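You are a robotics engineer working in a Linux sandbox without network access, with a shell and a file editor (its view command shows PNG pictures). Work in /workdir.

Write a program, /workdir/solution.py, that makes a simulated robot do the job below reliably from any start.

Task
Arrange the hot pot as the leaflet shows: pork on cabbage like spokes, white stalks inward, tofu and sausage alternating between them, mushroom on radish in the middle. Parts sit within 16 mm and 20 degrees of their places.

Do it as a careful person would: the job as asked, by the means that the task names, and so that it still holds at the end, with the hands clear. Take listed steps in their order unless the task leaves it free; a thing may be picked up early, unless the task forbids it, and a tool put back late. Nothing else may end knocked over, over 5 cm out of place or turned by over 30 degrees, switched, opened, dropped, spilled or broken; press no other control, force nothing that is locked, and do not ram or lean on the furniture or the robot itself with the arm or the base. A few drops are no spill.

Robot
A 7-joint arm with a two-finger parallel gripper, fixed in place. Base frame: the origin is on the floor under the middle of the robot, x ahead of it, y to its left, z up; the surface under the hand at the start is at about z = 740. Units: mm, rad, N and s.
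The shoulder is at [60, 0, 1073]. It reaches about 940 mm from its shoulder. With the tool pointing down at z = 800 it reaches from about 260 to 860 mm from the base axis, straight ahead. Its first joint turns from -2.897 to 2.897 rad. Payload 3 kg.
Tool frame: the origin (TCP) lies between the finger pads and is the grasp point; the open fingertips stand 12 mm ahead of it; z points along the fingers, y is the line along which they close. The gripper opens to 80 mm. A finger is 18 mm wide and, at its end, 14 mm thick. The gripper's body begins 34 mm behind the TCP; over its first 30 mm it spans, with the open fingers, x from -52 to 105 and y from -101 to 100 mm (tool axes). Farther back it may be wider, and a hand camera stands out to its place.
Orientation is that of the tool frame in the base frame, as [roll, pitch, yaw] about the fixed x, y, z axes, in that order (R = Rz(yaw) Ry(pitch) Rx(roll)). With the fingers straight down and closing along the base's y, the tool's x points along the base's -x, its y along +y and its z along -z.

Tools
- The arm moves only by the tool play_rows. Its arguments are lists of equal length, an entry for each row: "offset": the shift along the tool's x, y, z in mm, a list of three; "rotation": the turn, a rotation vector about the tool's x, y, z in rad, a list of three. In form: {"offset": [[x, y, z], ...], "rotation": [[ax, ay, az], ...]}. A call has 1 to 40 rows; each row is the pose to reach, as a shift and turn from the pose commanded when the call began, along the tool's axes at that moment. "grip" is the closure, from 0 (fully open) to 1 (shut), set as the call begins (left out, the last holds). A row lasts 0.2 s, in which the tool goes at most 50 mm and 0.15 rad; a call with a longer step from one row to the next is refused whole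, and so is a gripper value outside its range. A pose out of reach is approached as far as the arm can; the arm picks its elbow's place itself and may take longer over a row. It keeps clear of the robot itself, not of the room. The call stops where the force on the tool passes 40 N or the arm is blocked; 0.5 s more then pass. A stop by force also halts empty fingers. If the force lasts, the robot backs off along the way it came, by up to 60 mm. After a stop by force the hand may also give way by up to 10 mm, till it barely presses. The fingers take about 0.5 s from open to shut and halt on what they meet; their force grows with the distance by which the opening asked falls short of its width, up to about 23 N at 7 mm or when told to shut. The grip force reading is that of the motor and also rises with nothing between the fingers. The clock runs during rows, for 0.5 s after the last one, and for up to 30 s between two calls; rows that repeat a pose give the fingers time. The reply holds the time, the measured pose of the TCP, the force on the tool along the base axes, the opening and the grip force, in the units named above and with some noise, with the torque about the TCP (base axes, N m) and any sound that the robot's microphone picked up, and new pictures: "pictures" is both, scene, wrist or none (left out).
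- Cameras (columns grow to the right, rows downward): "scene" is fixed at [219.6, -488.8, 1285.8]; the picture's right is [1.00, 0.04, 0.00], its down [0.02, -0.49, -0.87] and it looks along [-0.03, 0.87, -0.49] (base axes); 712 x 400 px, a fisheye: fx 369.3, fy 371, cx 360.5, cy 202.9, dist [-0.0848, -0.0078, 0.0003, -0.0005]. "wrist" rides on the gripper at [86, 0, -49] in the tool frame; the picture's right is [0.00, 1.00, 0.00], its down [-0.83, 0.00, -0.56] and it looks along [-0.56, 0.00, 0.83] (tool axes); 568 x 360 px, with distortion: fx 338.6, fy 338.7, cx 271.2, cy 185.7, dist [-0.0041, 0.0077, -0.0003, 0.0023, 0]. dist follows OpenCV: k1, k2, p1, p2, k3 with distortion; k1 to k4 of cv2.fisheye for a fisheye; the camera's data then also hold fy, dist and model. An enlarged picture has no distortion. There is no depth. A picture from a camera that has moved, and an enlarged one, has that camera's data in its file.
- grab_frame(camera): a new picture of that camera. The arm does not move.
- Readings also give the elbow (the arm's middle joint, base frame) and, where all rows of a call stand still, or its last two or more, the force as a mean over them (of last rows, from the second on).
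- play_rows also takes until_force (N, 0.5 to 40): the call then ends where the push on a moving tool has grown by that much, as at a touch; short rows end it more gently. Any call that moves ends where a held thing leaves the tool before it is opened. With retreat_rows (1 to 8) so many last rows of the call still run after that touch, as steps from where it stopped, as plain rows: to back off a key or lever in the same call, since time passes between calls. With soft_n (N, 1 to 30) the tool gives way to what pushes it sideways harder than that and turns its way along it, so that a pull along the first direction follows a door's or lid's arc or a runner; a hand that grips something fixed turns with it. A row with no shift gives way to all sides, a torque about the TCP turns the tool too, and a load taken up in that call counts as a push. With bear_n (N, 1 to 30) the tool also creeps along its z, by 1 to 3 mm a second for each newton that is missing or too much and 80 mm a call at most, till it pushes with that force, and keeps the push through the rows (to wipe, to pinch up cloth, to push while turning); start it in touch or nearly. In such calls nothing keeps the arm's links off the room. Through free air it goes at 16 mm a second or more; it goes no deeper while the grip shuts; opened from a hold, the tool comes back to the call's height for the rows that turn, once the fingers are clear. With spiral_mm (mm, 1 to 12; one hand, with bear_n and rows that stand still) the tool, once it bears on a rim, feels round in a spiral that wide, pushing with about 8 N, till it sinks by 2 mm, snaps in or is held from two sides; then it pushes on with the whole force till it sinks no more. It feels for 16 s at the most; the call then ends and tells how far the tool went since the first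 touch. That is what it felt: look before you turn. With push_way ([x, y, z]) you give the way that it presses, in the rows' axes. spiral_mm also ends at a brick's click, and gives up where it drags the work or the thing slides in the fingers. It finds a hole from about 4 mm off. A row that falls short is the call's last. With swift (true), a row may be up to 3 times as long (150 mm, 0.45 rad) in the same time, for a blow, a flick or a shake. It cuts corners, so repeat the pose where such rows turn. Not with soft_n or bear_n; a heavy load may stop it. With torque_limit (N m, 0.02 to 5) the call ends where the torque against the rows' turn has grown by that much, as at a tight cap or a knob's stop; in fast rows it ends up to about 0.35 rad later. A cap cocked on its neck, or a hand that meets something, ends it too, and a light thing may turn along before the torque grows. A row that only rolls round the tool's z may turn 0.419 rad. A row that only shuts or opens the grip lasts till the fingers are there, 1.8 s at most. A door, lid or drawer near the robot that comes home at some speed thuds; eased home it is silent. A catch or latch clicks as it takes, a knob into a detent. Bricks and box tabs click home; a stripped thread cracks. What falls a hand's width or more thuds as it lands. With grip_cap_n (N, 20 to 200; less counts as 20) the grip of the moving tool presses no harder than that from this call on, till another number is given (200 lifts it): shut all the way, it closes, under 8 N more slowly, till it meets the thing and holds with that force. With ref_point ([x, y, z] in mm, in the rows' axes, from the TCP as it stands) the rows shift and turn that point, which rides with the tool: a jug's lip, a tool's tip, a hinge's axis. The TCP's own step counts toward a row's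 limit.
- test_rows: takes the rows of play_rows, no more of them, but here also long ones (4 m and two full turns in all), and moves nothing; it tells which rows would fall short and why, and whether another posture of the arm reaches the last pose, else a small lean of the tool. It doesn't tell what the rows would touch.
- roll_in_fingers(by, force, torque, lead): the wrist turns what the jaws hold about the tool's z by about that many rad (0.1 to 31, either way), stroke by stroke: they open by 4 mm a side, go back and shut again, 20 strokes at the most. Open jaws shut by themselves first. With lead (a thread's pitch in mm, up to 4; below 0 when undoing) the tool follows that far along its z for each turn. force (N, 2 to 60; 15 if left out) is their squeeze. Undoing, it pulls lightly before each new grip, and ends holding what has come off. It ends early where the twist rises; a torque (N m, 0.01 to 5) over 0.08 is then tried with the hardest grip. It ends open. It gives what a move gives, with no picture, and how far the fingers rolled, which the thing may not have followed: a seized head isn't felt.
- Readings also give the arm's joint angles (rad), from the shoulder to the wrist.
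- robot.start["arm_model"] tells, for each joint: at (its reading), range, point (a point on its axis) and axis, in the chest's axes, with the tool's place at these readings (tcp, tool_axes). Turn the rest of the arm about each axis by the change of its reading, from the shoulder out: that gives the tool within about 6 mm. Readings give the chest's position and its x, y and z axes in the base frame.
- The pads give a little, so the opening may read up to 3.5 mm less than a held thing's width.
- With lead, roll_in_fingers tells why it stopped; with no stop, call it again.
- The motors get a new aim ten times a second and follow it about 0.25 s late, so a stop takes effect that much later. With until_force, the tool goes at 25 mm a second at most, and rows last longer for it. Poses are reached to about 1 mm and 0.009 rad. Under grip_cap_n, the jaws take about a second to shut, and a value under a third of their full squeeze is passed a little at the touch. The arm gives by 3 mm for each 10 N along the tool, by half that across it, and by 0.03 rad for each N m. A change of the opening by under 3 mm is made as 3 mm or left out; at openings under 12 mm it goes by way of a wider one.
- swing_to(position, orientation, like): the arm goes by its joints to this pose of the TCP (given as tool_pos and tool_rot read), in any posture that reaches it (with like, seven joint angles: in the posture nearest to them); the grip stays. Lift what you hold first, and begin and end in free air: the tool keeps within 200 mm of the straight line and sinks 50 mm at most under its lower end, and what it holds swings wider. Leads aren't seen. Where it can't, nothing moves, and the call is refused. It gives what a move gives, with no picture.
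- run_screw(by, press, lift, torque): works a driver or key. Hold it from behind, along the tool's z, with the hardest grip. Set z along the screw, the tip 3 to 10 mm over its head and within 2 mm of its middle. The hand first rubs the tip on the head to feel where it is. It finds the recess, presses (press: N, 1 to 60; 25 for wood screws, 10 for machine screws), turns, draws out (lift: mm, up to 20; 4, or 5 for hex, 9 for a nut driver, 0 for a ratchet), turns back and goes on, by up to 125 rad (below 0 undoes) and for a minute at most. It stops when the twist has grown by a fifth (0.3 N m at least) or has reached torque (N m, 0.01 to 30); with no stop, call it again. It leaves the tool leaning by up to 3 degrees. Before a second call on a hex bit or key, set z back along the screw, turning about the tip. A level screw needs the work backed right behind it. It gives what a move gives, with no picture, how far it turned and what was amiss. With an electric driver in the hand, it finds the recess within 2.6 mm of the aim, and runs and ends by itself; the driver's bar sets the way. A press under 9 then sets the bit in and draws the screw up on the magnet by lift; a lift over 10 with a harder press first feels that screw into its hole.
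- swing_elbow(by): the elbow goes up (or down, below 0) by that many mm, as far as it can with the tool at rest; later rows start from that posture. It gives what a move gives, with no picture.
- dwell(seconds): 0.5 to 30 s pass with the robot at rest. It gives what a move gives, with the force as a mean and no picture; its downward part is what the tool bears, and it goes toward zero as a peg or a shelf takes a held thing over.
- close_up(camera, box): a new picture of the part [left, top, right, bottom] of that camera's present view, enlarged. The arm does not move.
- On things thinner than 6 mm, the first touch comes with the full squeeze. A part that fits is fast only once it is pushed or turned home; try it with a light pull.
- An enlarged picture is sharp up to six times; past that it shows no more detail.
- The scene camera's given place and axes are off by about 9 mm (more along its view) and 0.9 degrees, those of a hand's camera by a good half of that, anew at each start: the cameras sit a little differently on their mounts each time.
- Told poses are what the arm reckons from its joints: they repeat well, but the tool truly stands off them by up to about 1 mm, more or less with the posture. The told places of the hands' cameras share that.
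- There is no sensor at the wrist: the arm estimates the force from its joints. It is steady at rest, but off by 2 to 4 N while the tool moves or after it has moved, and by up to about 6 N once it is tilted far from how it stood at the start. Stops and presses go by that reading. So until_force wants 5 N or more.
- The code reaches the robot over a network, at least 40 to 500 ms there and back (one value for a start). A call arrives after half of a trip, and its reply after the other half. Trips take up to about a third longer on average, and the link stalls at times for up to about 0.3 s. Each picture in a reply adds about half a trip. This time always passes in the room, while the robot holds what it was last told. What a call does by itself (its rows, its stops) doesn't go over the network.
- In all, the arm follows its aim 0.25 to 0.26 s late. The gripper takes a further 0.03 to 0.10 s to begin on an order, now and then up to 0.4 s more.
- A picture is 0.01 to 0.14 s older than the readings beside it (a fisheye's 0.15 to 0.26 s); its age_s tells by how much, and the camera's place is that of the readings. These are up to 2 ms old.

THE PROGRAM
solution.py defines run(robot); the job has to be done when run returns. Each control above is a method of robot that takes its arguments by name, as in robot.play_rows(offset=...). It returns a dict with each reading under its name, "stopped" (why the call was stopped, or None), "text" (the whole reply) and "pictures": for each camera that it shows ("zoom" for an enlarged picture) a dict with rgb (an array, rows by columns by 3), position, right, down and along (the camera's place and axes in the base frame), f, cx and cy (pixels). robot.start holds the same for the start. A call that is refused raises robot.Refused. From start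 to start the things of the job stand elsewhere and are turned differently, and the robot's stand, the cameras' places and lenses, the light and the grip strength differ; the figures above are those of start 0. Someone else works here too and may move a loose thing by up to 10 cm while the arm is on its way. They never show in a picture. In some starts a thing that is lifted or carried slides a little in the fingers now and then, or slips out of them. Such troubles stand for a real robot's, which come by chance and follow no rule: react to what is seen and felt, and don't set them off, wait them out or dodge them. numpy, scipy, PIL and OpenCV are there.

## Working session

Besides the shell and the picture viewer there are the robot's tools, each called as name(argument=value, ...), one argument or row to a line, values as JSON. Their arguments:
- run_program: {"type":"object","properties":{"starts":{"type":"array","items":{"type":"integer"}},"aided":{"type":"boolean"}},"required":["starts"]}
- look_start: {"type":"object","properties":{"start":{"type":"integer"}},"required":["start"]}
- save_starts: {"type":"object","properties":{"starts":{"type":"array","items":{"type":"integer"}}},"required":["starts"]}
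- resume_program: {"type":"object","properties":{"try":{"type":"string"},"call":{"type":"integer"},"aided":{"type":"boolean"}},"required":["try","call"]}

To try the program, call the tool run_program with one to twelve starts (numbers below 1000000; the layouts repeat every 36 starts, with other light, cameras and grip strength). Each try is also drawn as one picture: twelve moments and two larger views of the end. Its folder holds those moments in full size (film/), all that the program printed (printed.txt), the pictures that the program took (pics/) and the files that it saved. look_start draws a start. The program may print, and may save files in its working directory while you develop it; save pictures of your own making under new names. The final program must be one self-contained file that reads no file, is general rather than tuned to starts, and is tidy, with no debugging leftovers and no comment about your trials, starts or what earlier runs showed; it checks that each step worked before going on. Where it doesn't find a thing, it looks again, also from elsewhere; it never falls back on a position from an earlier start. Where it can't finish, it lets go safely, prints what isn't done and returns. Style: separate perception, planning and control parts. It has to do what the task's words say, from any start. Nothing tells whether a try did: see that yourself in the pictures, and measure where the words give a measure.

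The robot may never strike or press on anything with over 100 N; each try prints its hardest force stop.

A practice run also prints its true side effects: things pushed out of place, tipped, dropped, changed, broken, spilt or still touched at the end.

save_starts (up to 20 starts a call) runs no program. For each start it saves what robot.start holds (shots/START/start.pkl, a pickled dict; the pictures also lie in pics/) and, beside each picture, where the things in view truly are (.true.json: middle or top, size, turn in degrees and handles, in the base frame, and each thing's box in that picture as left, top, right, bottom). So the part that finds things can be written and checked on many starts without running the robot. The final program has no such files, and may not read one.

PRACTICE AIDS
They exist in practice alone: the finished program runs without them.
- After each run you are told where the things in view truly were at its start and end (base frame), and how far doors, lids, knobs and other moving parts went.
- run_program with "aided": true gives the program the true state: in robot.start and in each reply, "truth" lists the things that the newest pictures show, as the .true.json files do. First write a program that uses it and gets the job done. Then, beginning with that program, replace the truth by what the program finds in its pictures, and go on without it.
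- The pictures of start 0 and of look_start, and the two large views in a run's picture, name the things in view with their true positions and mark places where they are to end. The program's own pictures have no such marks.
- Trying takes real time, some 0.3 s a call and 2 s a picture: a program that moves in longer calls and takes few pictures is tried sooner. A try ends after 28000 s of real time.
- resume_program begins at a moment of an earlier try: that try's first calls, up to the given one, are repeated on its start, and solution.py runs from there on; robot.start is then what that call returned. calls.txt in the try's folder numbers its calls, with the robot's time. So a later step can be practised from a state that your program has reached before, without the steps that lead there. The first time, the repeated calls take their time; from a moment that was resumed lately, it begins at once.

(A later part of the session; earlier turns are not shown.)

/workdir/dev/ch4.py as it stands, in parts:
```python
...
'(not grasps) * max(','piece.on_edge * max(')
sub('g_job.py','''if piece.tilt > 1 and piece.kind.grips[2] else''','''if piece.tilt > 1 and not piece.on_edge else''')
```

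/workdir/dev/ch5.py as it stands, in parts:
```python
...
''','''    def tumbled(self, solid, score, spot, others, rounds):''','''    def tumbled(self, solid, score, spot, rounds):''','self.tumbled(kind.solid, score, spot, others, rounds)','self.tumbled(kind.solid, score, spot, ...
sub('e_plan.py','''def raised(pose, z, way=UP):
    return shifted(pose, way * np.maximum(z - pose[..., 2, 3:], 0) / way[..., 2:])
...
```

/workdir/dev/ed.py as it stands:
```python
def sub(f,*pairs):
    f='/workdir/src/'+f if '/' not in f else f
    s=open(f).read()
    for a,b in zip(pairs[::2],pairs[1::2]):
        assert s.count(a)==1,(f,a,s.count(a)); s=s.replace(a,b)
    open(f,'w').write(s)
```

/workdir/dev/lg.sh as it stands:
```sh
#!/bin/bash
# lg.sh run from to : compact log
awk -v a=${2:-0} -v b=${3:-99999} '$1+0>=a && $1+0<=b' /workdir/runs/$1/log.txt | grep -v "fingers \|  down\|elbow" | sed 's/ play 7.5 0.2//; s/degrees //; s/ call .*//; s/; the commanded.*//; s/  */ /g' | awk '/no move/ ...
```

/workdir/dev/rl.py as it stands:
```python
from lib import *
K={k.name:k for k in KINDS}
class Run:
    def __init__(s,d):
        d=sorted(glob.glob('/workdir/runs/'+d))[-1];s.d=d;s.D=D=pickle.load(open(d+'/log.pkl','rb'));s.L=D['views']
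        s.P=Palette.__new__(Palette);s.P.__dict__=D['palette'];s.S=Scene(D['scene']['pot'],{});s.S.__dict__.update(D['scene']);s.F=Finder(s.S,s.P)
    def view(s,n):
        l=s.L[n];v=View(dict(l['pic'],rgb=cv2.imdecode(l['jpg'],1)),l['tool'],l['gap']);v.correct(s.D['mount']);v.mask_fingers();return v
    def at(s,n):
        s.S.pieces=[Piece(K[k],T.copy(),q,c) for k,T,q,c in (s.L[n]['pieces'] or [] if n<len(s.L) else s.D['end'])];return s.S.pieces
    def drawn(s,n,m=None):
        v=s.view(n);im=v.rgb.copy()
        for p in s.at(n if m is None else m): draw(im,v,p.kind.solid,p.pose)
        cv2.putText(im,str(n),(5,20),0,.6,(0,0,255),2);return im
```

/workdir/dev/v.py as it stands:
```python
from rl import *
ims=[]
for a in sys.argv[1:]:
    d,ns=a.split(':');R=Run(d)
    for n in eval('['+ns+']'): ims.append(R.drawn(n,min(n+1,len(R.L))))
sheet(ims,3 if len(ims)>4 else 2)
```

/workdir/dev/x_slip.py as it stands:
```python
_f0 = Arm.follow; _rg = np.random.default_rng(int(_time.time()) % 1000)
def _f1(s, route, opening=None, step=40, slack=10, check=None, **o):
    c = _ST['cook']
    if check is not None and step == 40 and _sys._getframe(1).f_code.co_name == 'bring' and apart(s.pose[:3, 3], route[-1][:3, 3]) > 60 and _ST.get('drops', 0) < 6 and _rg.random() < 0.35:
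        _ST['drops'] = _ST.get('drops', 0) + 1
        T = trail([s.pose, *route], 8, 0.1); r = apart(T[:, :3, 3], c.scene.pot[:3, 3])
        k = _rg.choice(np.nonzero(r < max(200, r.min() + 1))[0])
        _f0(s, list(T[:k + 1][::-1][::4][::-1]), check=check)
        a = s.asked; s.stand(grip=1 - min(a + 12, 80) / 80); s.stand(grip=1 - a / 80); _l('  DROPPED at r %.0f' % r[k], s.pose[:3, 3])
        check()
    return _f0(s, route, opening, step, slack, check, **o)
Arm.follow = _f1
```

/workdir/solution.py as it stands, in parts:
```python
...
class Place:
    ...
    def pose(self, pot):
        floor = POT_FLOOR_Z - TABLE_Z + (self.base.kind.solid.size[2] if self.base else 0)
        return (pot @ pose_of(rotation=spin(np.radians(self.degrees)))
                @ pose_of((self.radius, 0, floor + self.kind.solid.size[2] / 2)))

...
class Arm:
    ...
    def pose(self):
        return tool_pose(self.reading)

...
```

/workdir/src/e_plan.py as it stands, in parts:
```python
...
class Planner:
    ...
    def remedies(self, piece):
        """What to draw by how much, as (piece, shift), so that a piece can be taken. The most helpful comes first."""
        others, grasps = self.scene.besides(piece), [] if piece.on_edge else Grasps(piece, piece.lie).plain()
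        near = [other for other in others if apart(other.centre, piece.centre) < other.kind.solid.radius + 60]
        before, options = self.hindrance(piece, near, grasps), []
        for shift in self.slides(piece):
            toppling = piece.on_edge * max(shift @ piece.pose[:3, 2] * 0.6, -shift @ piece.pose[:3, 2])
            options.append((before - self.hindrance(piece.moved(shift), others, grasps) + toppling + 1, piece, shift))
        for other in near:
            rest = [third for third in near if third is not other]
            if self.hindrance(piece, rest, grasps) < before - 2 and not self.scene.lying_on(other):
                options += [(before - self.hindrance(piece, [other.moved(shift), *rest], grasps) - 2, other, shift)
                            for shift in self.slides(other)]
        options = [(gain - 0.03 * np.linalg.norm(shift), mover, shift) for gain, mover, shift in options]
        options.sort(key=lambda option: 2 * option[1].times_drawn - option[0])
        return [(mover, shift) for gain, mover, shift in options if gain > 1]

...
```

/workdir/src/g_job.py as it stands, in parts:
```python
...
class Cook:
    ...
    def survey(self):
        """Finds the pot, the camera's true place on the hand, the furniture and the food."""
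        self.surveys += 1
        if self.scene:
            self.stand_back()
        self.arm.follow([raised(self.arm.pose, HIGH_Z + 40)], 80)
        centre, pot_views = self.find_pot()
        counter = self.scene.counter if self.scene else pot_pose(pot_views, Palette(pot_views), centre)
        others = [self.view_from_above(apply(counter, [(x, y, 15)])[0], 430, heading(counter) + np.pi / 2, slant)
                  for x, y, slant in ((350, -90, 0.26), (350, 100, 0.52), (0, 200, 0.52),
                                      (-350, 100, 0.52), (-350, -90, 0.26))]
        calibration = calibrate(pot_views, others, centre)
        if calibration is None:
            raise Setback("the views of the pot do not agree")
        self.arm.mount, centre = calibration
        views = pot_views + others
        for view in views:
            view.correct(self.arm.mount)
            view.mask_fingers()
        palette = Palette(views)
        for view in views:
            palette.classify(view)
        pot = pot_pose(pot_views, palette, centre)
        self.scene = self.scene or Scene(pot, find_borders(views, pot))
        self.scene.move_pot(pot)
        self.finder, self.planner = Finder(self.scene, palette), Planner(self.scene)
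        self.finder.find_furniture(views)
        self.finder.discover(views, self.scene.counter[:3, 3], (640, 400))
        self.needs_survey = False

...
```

resume_program(
  try="016_start4",
  call=192,
  aided=true,
)

```text
start 4: the program ran to its end; ended at 1419 s after 624 calls; force stops 0; side effects: none; picture: runs/017_start4/film.png
truly, at the start (base frame, mm): shallow pot middle [496.0, 235.0, 765.0], turned -44.0 degrees; cabbage stack middle [105.0, 446.0, 760.0], turned 154.0 degrees; pork slice middle [621.0, 14.0, 758.0], turned -9.0 degrees; tofu cube middle [705.0, 71.0, 764.0], turned -42.0 degrees; cabbage stack middle [148.0, 327.0, 759.0], turned 180.0 degrees; pork slice middle [598.0, -135.0, 753.0], turned -29.0 degrees; tofu cube middle [757.0, 19.0, 764.0], turned -43.0 degrees; cabbage stack middle [221.0, 276.0, 760.0], turned 50.0 degrees; pork slice middle [694.0, -148.0, 758.0], turned 41.0 degrees; tofu cube middle [840.0, -57.0, 764.0], turned 129.0 degrees; cabbage stack middle [212.0, 593.0, 756.0], turned 16.0 degrees; pork slice middle [736.0, -193.0, 753.0], turned -111.0 degrees; blood sausage slice middle [905.0, 76.0, 750.0], turned -33.0 degrees; cabbage stack middle [268.0, 472.0, 760.0], turned 45.0 degrees; pork slice middle [675.0, -62.0, 758.0], turned -179.0 degrees; blood sausage slice middle [805.0, 151.0, 750.0], turned -72.0 degrees
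truly, at the end (base frame, mm): shallow pot middle [496.0, 235.0, 765.0], turned -44.0 degrees; cabbage stack middle [435.0, 295.0, 754.0], turned 135.0 degrees; pork slice middle [438.0, 291.0, 768.0], turned 133.0 degrees; tofu cube middle [469.0, 330.0, 758.0], turned 16.0 degrees; cabbage stack middle [475.0, 151.0, 754.0], turned -104.0 degrees; pork slice middle [476.0, 153.0, 768.0], turned -105.0 degrees; tofu cube middle [427.0, 163.0, 758.0], turned -134.0 degrees; cabbage stack middle [579.0, 258.0, 754.0], turned 15.0 degrees; pork slice middle [577.0, 258.0, 768.0], turned 14.0 degrees; tofu cube middle [593.0, 211.0, 758.0], turned 75.0 degrees; cabbage stack middle [414.0, 211.0, 754.0], turned -165.0 degrees; pork slice middle [556.0, 175.0, 768.0], turned -46.0 degrees; blood sausage slice middle [523.0, 138.0, 756.0], turned -17.0 degrees; cabbage stack middle [518.0, 318.0, 754.0], turned 76.0 degrees; pork slice middle [516.0, 317.0, 768.0], turned 74.0 degrees; blood sausage slice middle [400.0, 259.0, 756.0], turned -35.0 degrees
The hot pot is arranged.
```

resume_program(
  try="016_start6",
  call=583,
  aided=true,
)

```text
start 6: the program ran to its end; ended at 2343 s after 595 calls; force stops 0; side effects: none; picture: runs/018_start6/film.png
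truly, at the start (base frame, mm): shallow pot middle [451.0, -242.0, 765.0], turned -90.0 degrees; cabbage stack middle [326.0, 214.0, 760.0], turned -108.0 degrees; pork slice middle [306.0, -505.0, 758.0], turned -82.0 degrees; tofu cube middle [366.0, -704.0, 759.0], turned -136.0 degrees; cabbage stack middle [337.0, 117.0, 760.0], turned 2.0 degrees; pork slice middle [358.0, -625.0, 758.0], turned -101.0 degrees; tofu cube middle [499.0, -572.0, 764.0], turned -88.0 degrees; cabbage stack middle [337.0, 27.0, 760.0], turned 101.0 degrees; pork slice middle [286.0, -635.0, 757.0], turned -173.0 degrees; tofu cube middle [499.0, -720.0, 756.0], turned -176.0 degrees; cabbage stack middle [439.0, 202.0, 760.0], turned 8.0 degrees; pork slice middle [390.0, -511.0, 758.0], turned -145.0 degrees; blood sausage slice middle [586.0, -665.0, 762.0], turned 61.0 degrees; cabbage stack middle [447.0, 128.0, 760.0], turned 5.0 degrees; pork slice middle [430.0, -572.0, 758.0], turned 2.0 degrees; blood sausage slice middle [580.0, -538.0, 762.0], turned 173.0 degrees
truly, at the end (base frame, mm): shallow pot middle [451.0, -242.0, 765.0], turned -90.0 degrees; cabbage stack middle [377.0, -285.0, 754.0], turned -150.0 degrees; pork slice middle [380.0, -199.0, 768.0], turned 150.0 degrees; tofu cube middle [344.0, -240.0, 758.0], turned -91.0 degrees; cabbage stack middle [378.0, -200.0, 754.0], turned 146.0 degrees; pork slice middle [378.0, -284.0, 768.0], turned -151.0 degrees; tofu cube middle [501.0, -155.0, 758.0], turned -121.0 degrees; cabbage stack middle [451.0, -328.0, 754.0], turned -89.0 degrees; pork slice middle [451.0, -328.0, 768.0], turned -92.0 degrees; tofu cube middle [504.0, -335.0, 758.0], turned -150.0 degrees; cabbage stack middle [451.0, -157.0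, 754.0], turned 91.0 degrees; pork slice middle [525.0, -202.0, 768.0], turned 30.0 degrees; blood sausage slice middle [399.0, -337.0, 756.0], turned 178.0 degrees; cabbage stack middle [526.0, -202.0, 754.0], turned 33.0 degrees; pork slice middle [524.0, -285.0, 768.0], turned -31.0 degrees; blood sausage slice middle [402.0, -157.0, 756.0], turned 126.0 degrees
The hot pot is arranged.
```

```bash
cd /workdir; export OMP_NUM_THREADS=1 OPENBLAS_NUM_THREADS=1; dev/lg.sh 017_start4 0 620 | head -30; dev/lg.sh 018_start6 0 1900| head -60; python3 - <<'E'
import sys;sys.path.insert(0,'dev')
from rl import *
R=Run('017_start4')
for n,l in enumerate(R.L):
    c=[(t['centre'],t['tilt']) for t in l['truth'] or [] if t['name'][:3]=='cab' and t['tilt']>30]
    if c: print(n,c)
E
```

```text
 383.6 bearings [-0.8 5.3 1. ] [-0.1 -0.3 -0.1] [496.5 234.8] -44.2 cab(148,328,759 y179 t17 q1.03) cab(214,594,757 y15 t18 q1.00) cab(519,319,754 y76
 383.6 SEARCH ['cabbage']
 420.9 look [11, 12] +cab(497,407,772 y142 t60 q0.68)
 420.9 FILL cabbage at 300 try 0
 445.8 look [13, 14] *cab(147,328,759 y179 t19 q1.11)d1
 445.8 move g [-10.2 0. 9.4] op 58 lean 22/28 tw -2.0/0.2 to [475.1 150.5 756.5] r 339
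 478.1 look [17, 18] *cab(475,151,754 y-104 t0 q1.03)d2
 478.1 FILL cabbage at 240 try 0
 488.6 look [19, 20] *cab(213,594,757 y16 t17 q1.07)d1
 488.6 move g [9. 0. 9.] op 58 lean 17/0 tw -1.8/2.1 to [412.8 211.1 755. ] r 619
 526.5 look [23, 24] *cab(413,212,754 y-164 t0 q1.07)d1
 526.5 FILL cabbage at 180 try 0
 537.4 look [25, 26] *cab(506,415,762 y-177 t63 q0.60)d16
   nomove x1
 547.9 FILL cabbage at 180 try 1
 556.5 look [27, 28] *cab(505,420,760 y179 t92 q0.84)d6
   nomove x2
 556.5 LOOSEN cab(505,420,760 y179 t92 q0.84) 1
 585.5 drag [ 0. 50. 0.] [ 0. 25. 0.] [-0. 25. -9.] F [1.0, 0.9, 0.2]
 586.9 DRAW True cab(505,420,760 y179 t92 q0.84) [ 0. 50. 0.]
 593.1 look [29, 30] *cab(506,421,760 y179 t91 q0.90)d24
 593.1 FILL cabbage at 180 try 2
 605.9 look [31, 32] *cab(507,422,760 y-179 t90 q0.89)d1
   nomove x2
 605.9 LOOSEN cab(507,422,760 y-179 t90 q0.89) 1
1174.0 bearings [ 1.5 4.3 -5.5] [-0.2 0.4 -0.2] [ 451.2 -242.3] -90.2 cab(453,-329,754 y-88 t0 q0.84) cab(378,-199,754 y144 t0 q0.79) cab(527,-287,754
1174.0 SEARCH ['cabbage']
1212.1 look [11, 12] ~cab(526,-286,757 y-30 t4 q0.92)d3 +cab(529,-202,754 y32 t0 q0.72)
1249.0 look [13, 14] +cab(498,-163,754 y62 t0 q0.64)
1249.0 FILL cabbage at 300 try 0
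1271.7 look [15, 16] *cab(498,-163,754 y62 t0 q0.73)d0
   nomove x1
1284.1 FILL cabbage at 300 try 1
1291.6 look [17, 18] *cab(498,-162,754 y63 t0 q0.75)d1
   nomove x2
1291.6 LOOSEN cab(498,-162,754 y63 t0 q0.75) 1
1326.9 STOPPED stopped in row 2: the force on the tool changed by as much as was asked
1328.0 drag [-30. 0. 0.] [-25. 0. 0.] [-19.6 -0.3 -0.2] F [-1.0, -2.3, 4.8]
1329.7 DRAW True cab(453,-156,754 y89 t0 q0.79) [-30. 0. 0.]
1336.2 look [19, 20] *cab(438,-156,754 y90 t0 q0.95)d11
1336.2 FILL cabbage at 300 try 2
1349.1 look [21, 22] *cab(439,-156,754 y89 t0 q0.94)d0
1349.1 move g [18. -0. 7.] op 50 lean 0/0 tw -2.0/0.5 to [ 375.7 -285.5 755. ] r 403
1389.2 look [25, 26] *cab(377,-286,754 y-150 t0 q0.92)d1
1389.2 FILL cabbage at 180 try 0
1400.4 look [27, 28] *cab(498,-162,754 y62 t0 q0.78)d1
   nomove x2
1400.4 LOOSEN cab(498,-162,754 y62 t0 q0.78) 1
1434.5 drag [-30. 0. 0.] [-35. 0. 0.] [-33.7 -0.6 -0.3] F [0.4, -0.9, 5.3]
1436.1 DRAW True cab(498,-162,754 y62 t0 q0.78) [-30. 0. 0.]
1442.8 look [29, 30] *cab(463,-162,754 y61 t0 q1.04)d1
1442.8 FILL cabbage at 180 try 1
1455.5 look [31, 32] *cab(464,-162,754 y61 t0 q1.04)d0
1455.5 move g [0. 0. 7.] op 58 lean 0/0 tw 0.7/1.2 to [ 451.5 -155.3 755. ] r 435
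1493.0 look [35, 36] *cab(452,-156,754 y91 t0 q1.05)d2
1493.0 FILL sausage at 210 try 0
1510.0 look [37, 38] *sau(527,-331,756 y-40 t0 q0.82)d1
   nomove x1
1529.5 FILL sausage at 210 try 1
1536.9 look [39, 40] *sau(527,-330,756 y-109 t0 q0.83)d1
   nomove x2
1536.9 LOOSEN sau(527,-330,756 y-109 t0 q0.83) 1
1585.7 drag [-26. 15. 0.] [-30.3 17.5 0. ] [-29.4 16.7 -0.4] F [0.6, -2.4, 3.0]
1587.1 DRAW True sau(527,-330,756 y-109 t0 q0.83) [-26. 15. 0.]
1593.8 look [41, 42] *sau(498,-313,756 y-109 t0 q0.85)d1
1593.8 FILL sausage at 210 try 2
1605.5 look [43, 44] *sau(498,-313,756 y-113 t0 q0.84)d0
1605.5 move g [ 0. 0. 12.5] op 48 lean 0/2 tw 0.5/0.2 to [ 402.3 -156.7 757.6] r 538
1643.9 look [47, 48] *sau(402,-157,756 y-29 t0 q0.79)d1
1643.9 FILL sausage at 330 try 0
1656.6 look [49, 50] *sau(586,-665,762 y91 t0 q0.67)d7
1656.6 move g [ 4.5 2.6 14.9] op 48 lean 30/27 tw 2.2/-2.1 to [ 398.7 -336.4 757.9] r 843
1706.8 look [53, 54] *sau(399,-337,756 y-20 t0 q0.85)d2
1706.8 FILL tofu at 150 try 0
1722.0 look [55, 56] *tof(500,-573,764 y3 t0 q1.11)d1
1722.0 move g [ 0. -0.3 10.5] op 47 lean 8/9 tw 0.2/-1.0 to [ 501.2 -156.7 759.4] r 722
1758.7 look [59, 60] *tof(502,-155,758 y58 t0 q0.89)d2
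1758.7 FILL tofu at 270 try 0
1772.0 look [61, 62] *tof(367,-704,760 y137 t19 q0.96)d2
1772.0 move g [ 5.2 -0. 12.9] op 47 lean 21/25 tw -0.5/-0.1 to [ 345.2 -240.9 760.5] r 767
1814.0 look [65, 66] *tof(346,-239,758 y180 t0 q0.83)d3
1819.1 FILL tofu at 30 try 0
1828.5 look [67, 68] *tof(500,-720,756 y4 t89 q0.87)d0
   nomove x1
1833.3 FILL tofu at 30 try 1
0 [([506.0, 419.0, 759.0], 93)]
1 [([506.0, 419.0, 759.0], 93)]
2 [([506.0, 419.0, 759.0], 93)]
3 [([506.0, 419.0, 759.0], 93)]
4 [([506.0, 419.0, 759.0], 93)]
5 [([506.0, 419.0, 759.0], 93)]
6 [([506.0, 419.0, 759.0], 93)]
7 [([506.0, 419.0, 759.0], 93)]
8 [([506.0, 419.0, 759.0], 93)]
9 [([506.0, 419.0, 759.0], 93)]
10 [([506.0, 419.0, 759.0], 93)]
11 [([506.0, 419.0, 759.0], 93)]
12 [([506.0, 419.0, 759.0], 93)]
13 [([506.0, 419.0, 759.0], 93)]
14 [([506.0, 419.0, 759.0], 93)]
15 [([506.0, 419.0, 759.0], 93)]
16 [([506.0, 419.0, 759.0], 93)]
17 [([506.0, 419.0, 759.0], 93)]
18 [([506.0, 419.0, 759.0], 93)]
19 [([506.0, 419.0, 759.0], 93)]
20 [([506.0, 419.0, 759.0], 93)]
21 [([506.0, 419.0, 759.0], 93)]
22 [([506.0, 419.0, 759.0], 93)]
23 [([506.0, 419.0, 759.0], 93)]
24 [([506.0, 419.0, 759.0], 93)]
25 [([506.0, 419.0, 759.0], 93)]
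26 [([506.0, 419.0, 759.0], 93)]
27 [([506.0, 419.0, 759.0], 93)]
28 [([506.0, 419.0, 759.0], 93)]
29 [([508.0, 421.0, 759.0], 93)]
30 [([508.0, 421.0, 759.0], 93)]
31 [([508.0, 421.0, 759.0], 93)]
32 [([508.0, 421.0, 759.0], 93)]
33 [([510.0, 424.0, 759.0], 93)]
34 [([510.0, 424.0, 759.0], 93)]
35 [([510.0, 424.0, 759.0], 93)]
36 [([510.0, 424.0, 759.0], 93)]
37 [([510.0, 424.0, 759.0], 93)]
38 [([510.0, 424.0, 759.0], 93)]
39 [([487.0, 464.0, 748.0], 180)]
40 [([487.0, 464.0, 748.0], 180)]
41 [([487.0, 464.0, 748.0], 180)]
42 [([487.0, 464.0, 748.0], 180)]
43 [([487.0, 464.0, 748.0], 180)]
44 [([435.0, 295.0, 822.0], 179)]
45 [([435.0, 295.0, 754.0], 180)]
46 [([435.0, 295.0, 754.0], 180)]
47 [([435.0, 295.0, 754.0], 180)]
48 [([435.0, 295.0, 754.0], 180)]
49 [([435.0, 295.0, 754.0], 180)]
50 [([435.0, 295.0, 754.0], 180)]
51 [([435.0, 295.0, 754.0], 180)]
52 [([435.0, 295.0, 754.0], 180)]
53 [([435.0, 295.0, 754.0], 180)]
54 [([435.0, 295.0, 754.0], 180)]
55 [([435.0, 295.0, 754.0], 180)]
56 [([435.0, 295.0, 754.0], 180)]
57 [([435.0, 295.0, 754.0], 180)]
58 [([435.0, 295.0, 754.0], 180)]
59 [([435.0, 295.0, 754.0], 180)]
60 [([435.0, 295.0, 754.0], 180)]
61 [([435.0, 295.0, 754.0], 180)]
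62 [([435.0, 295.0, 754.0], 180)]
63 [([435.0, 295.0, 754.0], 180)]
64 [([435.0, 295.0, 754.0], 180)]
65 [([435.0, 295.0, 754.0], 180)]
66 [([435.0, 295.0, 754.0], 180)]
67 [([435.0, 295.0, 754.0], 180)]
68 [([435.0, 295.0, 754.0], 180)]
69 [([435.0, 295.0, 754.0], 180)]
70 [([435.0, 295.0, 754.0], 180)]
71 [([435.0, 295.0, 754.0], 180)]
72 [([435.0, 295.0, 754.0], 180)]
73 [([435.0, 295.0, 754.0], 180)]
74 [([435.0, 295.0, 754.0], 180)]
75 [([435.0, 295.0, 754.0], 180)]
76 [([435.0, 295.0, 754.0], 180)]
77 [([435.0, 295.0, 754.0], 180)]
78 [([435.0, 295.0, 754.0], 180)]
79 [([435.0, 295.0, 754.0], 180)]
80 [([435.0, 295.0, 754.0], 180)]
81 [([435.0, 295.0, 754.0], 180)]
82 [([435.0, 295.0, 754.0], 180)]
83 [([435.0, 295.0, 754.0], 180)]
84 [([435.0, 295.0, 754.0], 180)]
85 [([435.0, 295.0, 754.0], 180)]
86 [([435.0, 295.0, 754.0], 180)]
87 [([435.0, 295.0, 754.0], 180)]
88 [([435.0, 295.0, 754.0], 180)]
89 [([435.0, 295.0, 754.0], 180)]
90 [([435.0, 295.0, 754.0], 180)]
91 [([435.0, 295.0, 754.0], 180)]
92 [([435.0, 295.0, 754.0], 180)]
93 [([435.0, 295.0, 754.0], 180)]
94 [([435.0, 295.0, 754.0], 180)]
95 [([435.0, 295.0, 754.0], 180)]
96 [([435.0, 295.0, 754.0], 180)]
97 [([435.0, 295.0, 754.0], 180)]
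98 [([435.0, 295.0, 754.0], 180)]
99 [([435.0, 295.0, 754.0], 180)]
100 [([435.0, 295.0, 754.0], 180)]
101 [([435.0, 295.0, 754.0], 180)]
102 [([435.0, 295.0, 754.0], 180)]
103 [([435.0, 295.0, 754.0], 180)]
104 [([435.0, 295.0, 754.0], 180)]
105 [([435.0, 295.0, 754.0], 180)]
106 [([435.0, 295.0, 754.0], 180)]
107 [([435.0, 295.0, 754.0], 180)]
108 [([435.0, 295.0, 754.0], 180)]
109 [([435.0, 295.0, 754.0], 180)]
110 [([435.0, 295.0, 754.0], 180)]
111 [([435.0, 295.0, 754.0], 180)]
112 [([435.0, 295.0, 754.0], 180)]
113 [([435.0, 295.0, 754.0], 180)]
114 [([435.0, 295.0, 754.0], 180)]
115 [([435.0, 295.0, 754.0], 180)]
116 [([435.0, 295.0, 754.0], 180)]
117 [([435.0, 295.0, 754.0], 180)]
118 [([435.0, 295.0, 754.0], 180)]
119 [([435.0, 295.0, 754.0], 180)]
120 [([435.0, 295.0, 754.0], 180)]
121 [([435.0, 295.0, 754.0], 180)]
122 [([435.0, 295.0, 754.0], 180)]
123 [([435.0, 295.0, 754.0], 180)]
124 [([435.0, 295.0, 754.0], 180)]
125 [([435.0, 295.0, 754.0], 180)]
126 [([435.0, 295.0, 754.0], 180)]
```

```bash
cd /workdir; export OMP_NUM_THREADS=1 OPENBLAS_NUM_THREADS=1; cat > dev/ch6.py <<'E'
from ed import sub
sub('e_plan.py','''            toppling = piece.on_edge * max(shift @ piece.pose[:3, 2] * 0.6, -shift @ piece.pose[:3, 2])
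''','''            backward = -shift @ piece.pose[:3, 2] * piece.on_edge
            toppling = backward if piece.times_drawn < 4 else abs(backward)
''')
sub('g_job.py','''        self.surveys += 1
        if self.scene:
''','''        self.surveys += 1
        if self.scene:
''')
E
cd dev; python3 ch6.py; cd ..; dev/build.sh; cat dev/x_slip.py >> solution.py; sed -i 's/_rg.random() < 0.35/_rg.random() < 0.25/' solution.py
```

```text
2009 solution.py
```

run_program(
  starts=[9,10,11,12],
  aided=true,
)

```text
start 9: the program ran to its end; ended at 2703 s after 1360 calls; force stops 0; side effects: hp cabbage4 broken; hp shiitake0 broken; picture: runs/019_start9/film.png
truly, at the start (base frame, mm): shallow pot middle [452.0, 259.0, 765.0], turned -45.0 degrees; cabbage stack middle [55.0, 462.0, 760.0], turned -176.0 degrees; pork slice middle [507.0, -32.0, 756.0], turned -12.0 degrees; tofu cube middle [670.0, 107.0, 764.0], turned -42.0 degrees; cabbage stack middle [147.0, 413.0, 760.0], turned 41.0 degrees; pork slice middle [602.0, -76.0, 758.0], turned 34.0 degrees; tofu cube middle [722.0, 54.0, 764.0], turned -43.0 degrees; cabbage stack middle [159.0, 339.0, 760.0], turned -140.0 degrees; pork slice middle [648.0, -186.0, 754.0], turned 111.0 degrees; tofu cube middle [693.0, -117.0, 764.0], turned 29.0 degrees; cabbage stack middle [145.0, 604.0, 755.0], turned -110.0 degrees; pork slice middle [583.0, 35.0, 758.0], turned 88.0 degrees; blood sausage slice middle [839.0, 118.0, 750.0], turned 156.0 degrees; cabbage stack middle [225.0, 491.0, 760.0], turned 44.0 degrees; pork slice middle [673.0, 6.0, 758.0], turned 47.0 degrees; blood sausage slice middle [737.0, 208.0, 750.0], turned 91.0 degrees
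truly, at the end (base frame, mm): shallow pot middle [452.0, 259.0, 765.0], turned -45.0 degrees; cabbage stack middle [369.0, 237.0, 754.0], turned -166.0 degrees; pork slice middle [537.0, 275.0, 768.0], turned 13.0 degrees; tofu cube middle [551.0, 232.0, 758.0], turned -16.0 degrees; cabbage stack middle [431.0, 176.0, 754.0], turned -104.0 degrees; pork slice middle [371.0, 238.0, 768.0], turned -167.0 degrees; tofu cube middle [427.0, 356.0, 758.0], turned 105.0 degrees; cabbage stack middle [389.0, 314.0, 754.0], turned 138.0 degrees; pork slice middle [511.0, 200.0, 768.0], turned -47.0 degrees; tofu cube middle [383.0, 188.0, 758.0], turned 46.0 degrees; cabbage stack middle [474.0, 343.0, 754.0], turned 75.0 degrees; pork slice middle [390.0, 316.0, 768.0], turned 133.0 degrees; blood sausage slice middle [472.0, 153.0, 756.0], turned 104.0 degrees; cabbage stack middle [541.0, 276.0, 754.0], turned 15.0 degrees; pork slice middle [473.0, 341.0, 768.0], turned 73.0 degrees; blood sausage slice middle [355.0, 283.0, 756.0], turned 120.0 degrees
Trying again: the radish has slipped out.
Trying again: the cabbage has slipped out.
Trying again: the cabbage has slipped out.
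Trying again: the tofu has slipped out.
Trying again: a piece of pork has moved.
Trying again: a piece of pork has moved.
Trying again: the cabbage has slipped out.
Trying again: the cabbage has slipped out.
Trying again: the pork has slipped out.
Trying again: a piece of sausage has moved.
Trying again: a piece of sausage has moved.
The hot pot is arranged.

start 10: the program ran to its end; ended at 5496 s after 2326 calls; force stops 0; side effects: none; picture: runs/019_start10/film.png
truly, at the start (base frame, mm): shallow pot middle [419.0, 289.0, 765.0], turned -45.0 degrees; pork slice middle [765.0, -20.0, 754.0], turned -100.0 degrees; tofu cube middle [531.0, 40.0, 764.0], turned -119.0 degrees; cabbage stack middle [104.0, 474.0, 760.0], turned 37.0 degrees; pork slice middle [498.0, -27.0, 754.0], turned -53.0 degrees; tofu cube middle [660.0, 115.0, 764.0], turned 171.0 degrees; cabbage stack middle [154.0, 400.0, 760.0], turned -164.0 degrees; pork slice middle [577.0, -85.0, 758.0], turned 149.0 degrees; tofu cube middle [685.0, -103.0, 758.0], turned 55.0 degrees; cabbage stack middle [177.0, 573.0, 760.0], turned 113.0 degrees; pork slice middle [573.0, 107.0, 758.0], turned 113.0 degrees; blood sausage slice middle [660.0, 214.0, 762.0], turned -43.0 degrees; cabbage stack middle [164.0, 697.0, 757.0], turned -41.0 degrees; pork slice middle [638.0, 41.0, 758.0], turned 47.0 degrees; blood sausage slice middle [755.0, 238.0, 750.0], turned -50.0 degrees; cabbage stack middle [236.0, 490.0, 760.0], turned 42.0 degrees
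truly, at the end (base frame, mm): shallow pot middle [419.0, 289.0, 765.0], turned -45.0 degrees; cabbage stack middle [335.0, 266.0, 754.0], turned -165.0 degrees; pork slice middle [339.0, 265.0, 768.0], turned -164.0 degrees; tofu cube middle [393.0, 385.0, 758.0], turned 15.0 degrees; cabbage stack middle [505.0, 311.0, 754.0], turned 15.0 degrees; pork slice middle [504.0, 308.0, 768.0], turned 13.0 degrees; tofu cube middle [350.0, 218.0, 758.0], turned -135.0 degrees; cabbage stack middle [396.0, 206.0, 754.0], turned -105.0 degrees; pork slice middle [446.0, 391.0, 768.0], turned 73.0 degrees; tofu cube middle [521.0, 260.0, 758.0], turned -105.0 degrees; cabbage stack middle [442.0, 381.0, 754.0], turned 72.0 degrees; pork slice middle [430.0, 181.0, 770.0], turned 140.0 degrees; blood sausage slice middle [443.0, 200.0, 756.0], turned -154.0 degrees; cabbage stack middle [347.0, 349.0, 754.0], turned 136.0 degrees; pork slice middle [422.0, 329.0, 752.0], turned 164.0 degrees; blood sausage slice middle [322.0, 314.0, 756.0], turned 109.0 degrees
Trying again: the fingers closed on no cabbage.
Trying again: the cabbage has slipped out.
Trying again: the sausage has slipped out.
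Trying again: the sausage has slipped out.
Trying again: the sausage has slipped out.
Trying again: the pork has slipped out.
Trying again: the pork has slipped out.
Not done: radish in the middle, mushroom in the middle, pork at 120 degrees, pork at 300 degrees, pork at 0 degrees.

start 11: the program ran to its end; ended at 3079 s after 1175 calls; force stops 0; side effects: none; picture: runs/019_start11/film.png
truly, at the start (base frame, mm): shallow pot middle [487.0, 421.0, 765.0], turned -45.0 degrees; cabbage stack middle [77.0, 660.0, 760.0], turned 7.0 degrees; pork slice middle [502.0, 110.0, 756.0], turned 13.0 degrees; tofu cube middle [679.0, -35.0, 758.0], turned -144.0 degrees; cabbage stack middle [133.0, 556.0, 760.0], turned 38.0 degrees; pork slice middle [563.0, 43.0, 753.0], turned 145.0 degrees; tofu cube middle [852.0, 134.0, 758.0], turned -101.0 degrees; cabbage stack middle [154.0, 462.0, 760.0], turned -26.0 degrees; pork slice middle [659.0, 28.0, 758.0], turned 41.0 degrees; tofu cube middle [623.0, 98.0, 764.0], turned 73.0 degrees; cabbage stack middle [210.0, 780.0, 760.0], turned -163.0 degrees; pork slice middle [672.0, 224.0, 758.0], turned -135.0 degrees; blood sausage slice middle [899.0, 234.0, 750.0], turned 144.0 degrees; cabbage stack middle [189.0, 640.0, 760.0], turned 27.0 degrees; pork slice middle [743.0, 189.0, 758.0], turned -75.0 degrees; blood sausage slice middle [751.0, 337.0, 750.0], turned -16.0 degrees
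truly, at the end (base frame, mm): shallow pot middle [487.0, 421.0, 765.0], turned -45.0 degrees; cabbage stack middle [420.0, 479.0, 754.0], turned 132.0 degrees; pork slice middle [403.0, 402.0, 768.0], turned -168.0 degrees; tofu cube middle [411.0, 344.0, 758.0], turned -46.0 degrees; cabbage stack middle [463.0, 339.0, 754.0], turned -106.0 degrees; pork slice middle [563.0, 43.0, 753.0], turned 145.0 degrees; tofu cube middle [461.0, 518.0, 758.0], turned -76.0 degrees; cabbage stack middle [401.0, 398.0, 754.0], turned -166.0 degrees; pork slice middle [546.0, 361.0, 768.0], turned -47.0 degrees; tofu cube middle [491.0, 306.0, 771.0], turned 158.0 degrees; cabbage stack middle [508.0, 503.0, 754.0], turned 76.0 degrees; pork slice middle [424.0, 479.0, 768.0], turned 133.0 degrees; blood sausage slice middle [512.0, 323.0, 756.0], turned 125.0 degrees; cabbage stack middle [569.0, 443.0, 754.0], turned 19.0 degrees; pork slice middle [507.0, 503.0, 768.0], turned 77.0 degrees; blood sausage slice middle [389.0, 447.0, 756.0], turned 11.0 degrees
Trying again: the radish has slipped out.
Trying again: the cabbage has slipped out.
Trying again: the fingers closed on no cabbage.
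Trying again: the cabbage has slipped out.
Trying again: the tofu has slipped out.
Trying again: the mushroom has slipped out.
Not done: tofu at 30 degrees, pork at 300 degrees.

start 12: the program ran to its end; ended at 4482 s after 1737 calls; force stops 0; side effects: none; picture: runs/019_start12/film.png
truly, at the start (base frame, mm): shallow pot middle [497.0, 215.0, 765.0], turned -47.0 degrees; cabbage stack middle [117.0, 458.0, 760.0], turned 136.0 degrees; pork slice middle [627.0, -52.0, 758.0], turned -63.0 degrees; tofu cube middle [705.0, 71.0, 764.0], turned -42.0 degrees; cabbage stack middle [59.0, 405.0, 756.0], turned -24.0 degrees; pork slice middle [608.0, -140.0, 755.0], turned 71.0 degrees; tofu cube middle [839.0, -90.0, 759.0], turned 3.0 degrees; cabbage stack middle [250.0, 310.0, 760.0], turned -153.0 degrees; pork slice middle [694.0, -191.0, 758.0], turned -154.0 degrees; tofu cube middle [810.0, -33.0, 764.0], turned -47.0 degrees; cabbage stack middle [175.0, 496.0, 760.0], turned -54.0 degrees; pork slice middle [656.0, 23.0, 758.0], turned 46.0 degrees; blood sausage slice middle [885.0, 117.0, 750.0], turned -115.0 degrees; cabbage stack middle [260.0, 455.0, 760.0], turned 44.0 degrees; pork slice middle [742.0, -1.0, 758.0], turned -172.0 degrees; blood sausage slice middle [801.0, 63.0, 762.0], turned -46.0 degrees
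truly, at the end (base frame, mm): shallow pot middle [497.0, 215.0, 765.0], turned -47.0 degrees; cabbage stack middle [522.0, 297.0, 754.0], turned 73.0 degrees; pork slice middle [522.0, 297.0, 768.0], turned 74.0 degrees; tofu cube middle [601.0, 181.0, 758.0], turned -106.0 degrees; cabbage stack middle [444.0, 283.0, 754.0], turned 136.0 degrees; pork slice middle [474.0, 134.0, 768.0], turned -107.0 degrees; tofu cube middle [419.0, 144.0, 758.0], turned 44.0 degrees; cabbage stack middle [415.0, 195.0, 754.0], turned -167.0 degrees; pork slice middle [577.0, 236.0, 768.0], turned 12.0 degrees; tofu cube middle [476.0, 315.0, 758.0], turned -78.0 degrees; cabbage stack middle [473.0, 133.0, 754.0], turned -107.0 degrees; pork slice middle [443.0, 276.0, 768.0], turned 130.0 degrees; blood sausage slice middle [522.0, 128.0, 756.0], turned 99.0 degrees; cabbage stack middle [575.0, 236.0, 754.0], turned 9.0 degrees; pork slice middle [518.0, 93.0, 762.0], turned -171.0 degrees; blood sausage slice middle [572.0, 297.0, 756.0], turned 106.0 degrees
Trying again: the radish has slipped out.
Trying again: the cabbage has slipped out.
Trying again: the cabbage has slipped out.
Trying again: the cabbage has slipped out.
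Trying again: the tofu has slipped out.
Trying again: the cabbage has slipped out.
Trying again: the pork has slipped out.
Trying again: the pork has slipped out.
Trying again: the pork has slipped out.
Trying again: the hand ended 98 mm short (None).
Trying again: the pork has slipped out.
Trying again: the fingers closed on no pork.
Trying again: the fingers closed on no pork.
Not done: pork at 0 degrees.
```

```bash
cd /workdir; ls; ls runs | tail -5; wc -l src/*.py; cat dev/lg.sh; cat dev/build.sh
```

```text
dev
pics
runs
shots
solution.py
src
start0
018_start6
019_start10
019_start11
019_start12
019_start9
   239 src/a_head.py
   215 src/b_view.py
   308 src/c_scene.py
   264 src/d_find.py
   407 src/e_plan.py
   132 src/f_control.py
   365 src/g_job.py
  1930 total
#!/bin/bash
# lg.sh run from to : compact log
awk -v a=${2:-0} -v b=${3:-99999} '$1+0>=a && $1+0<=b' /workdir/runs/$1/log.txt | grep -v "fingers \|  down\|elbow" | sed 's/ play 7.5 0.2//; s/degrees //; s/ call .*//; s/; the commanded.*//; s/  */ /g' | awk '/no move/{n++; next} {if(n) printf "   nomove x%d\n", n; n=0; print}' | cut -c1-${W:-150}
#!/bin/bash
cd /workdir; cat src/*.py > solution.py; [ "$1" = final ] || cat dev/wrap.py >> solution.py; python3 -c "import ast;ast.parse(open('solution.py').read())"; python3 -m pyflakes solution.py 2>/dev/null | head; wc -l solution.py
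```

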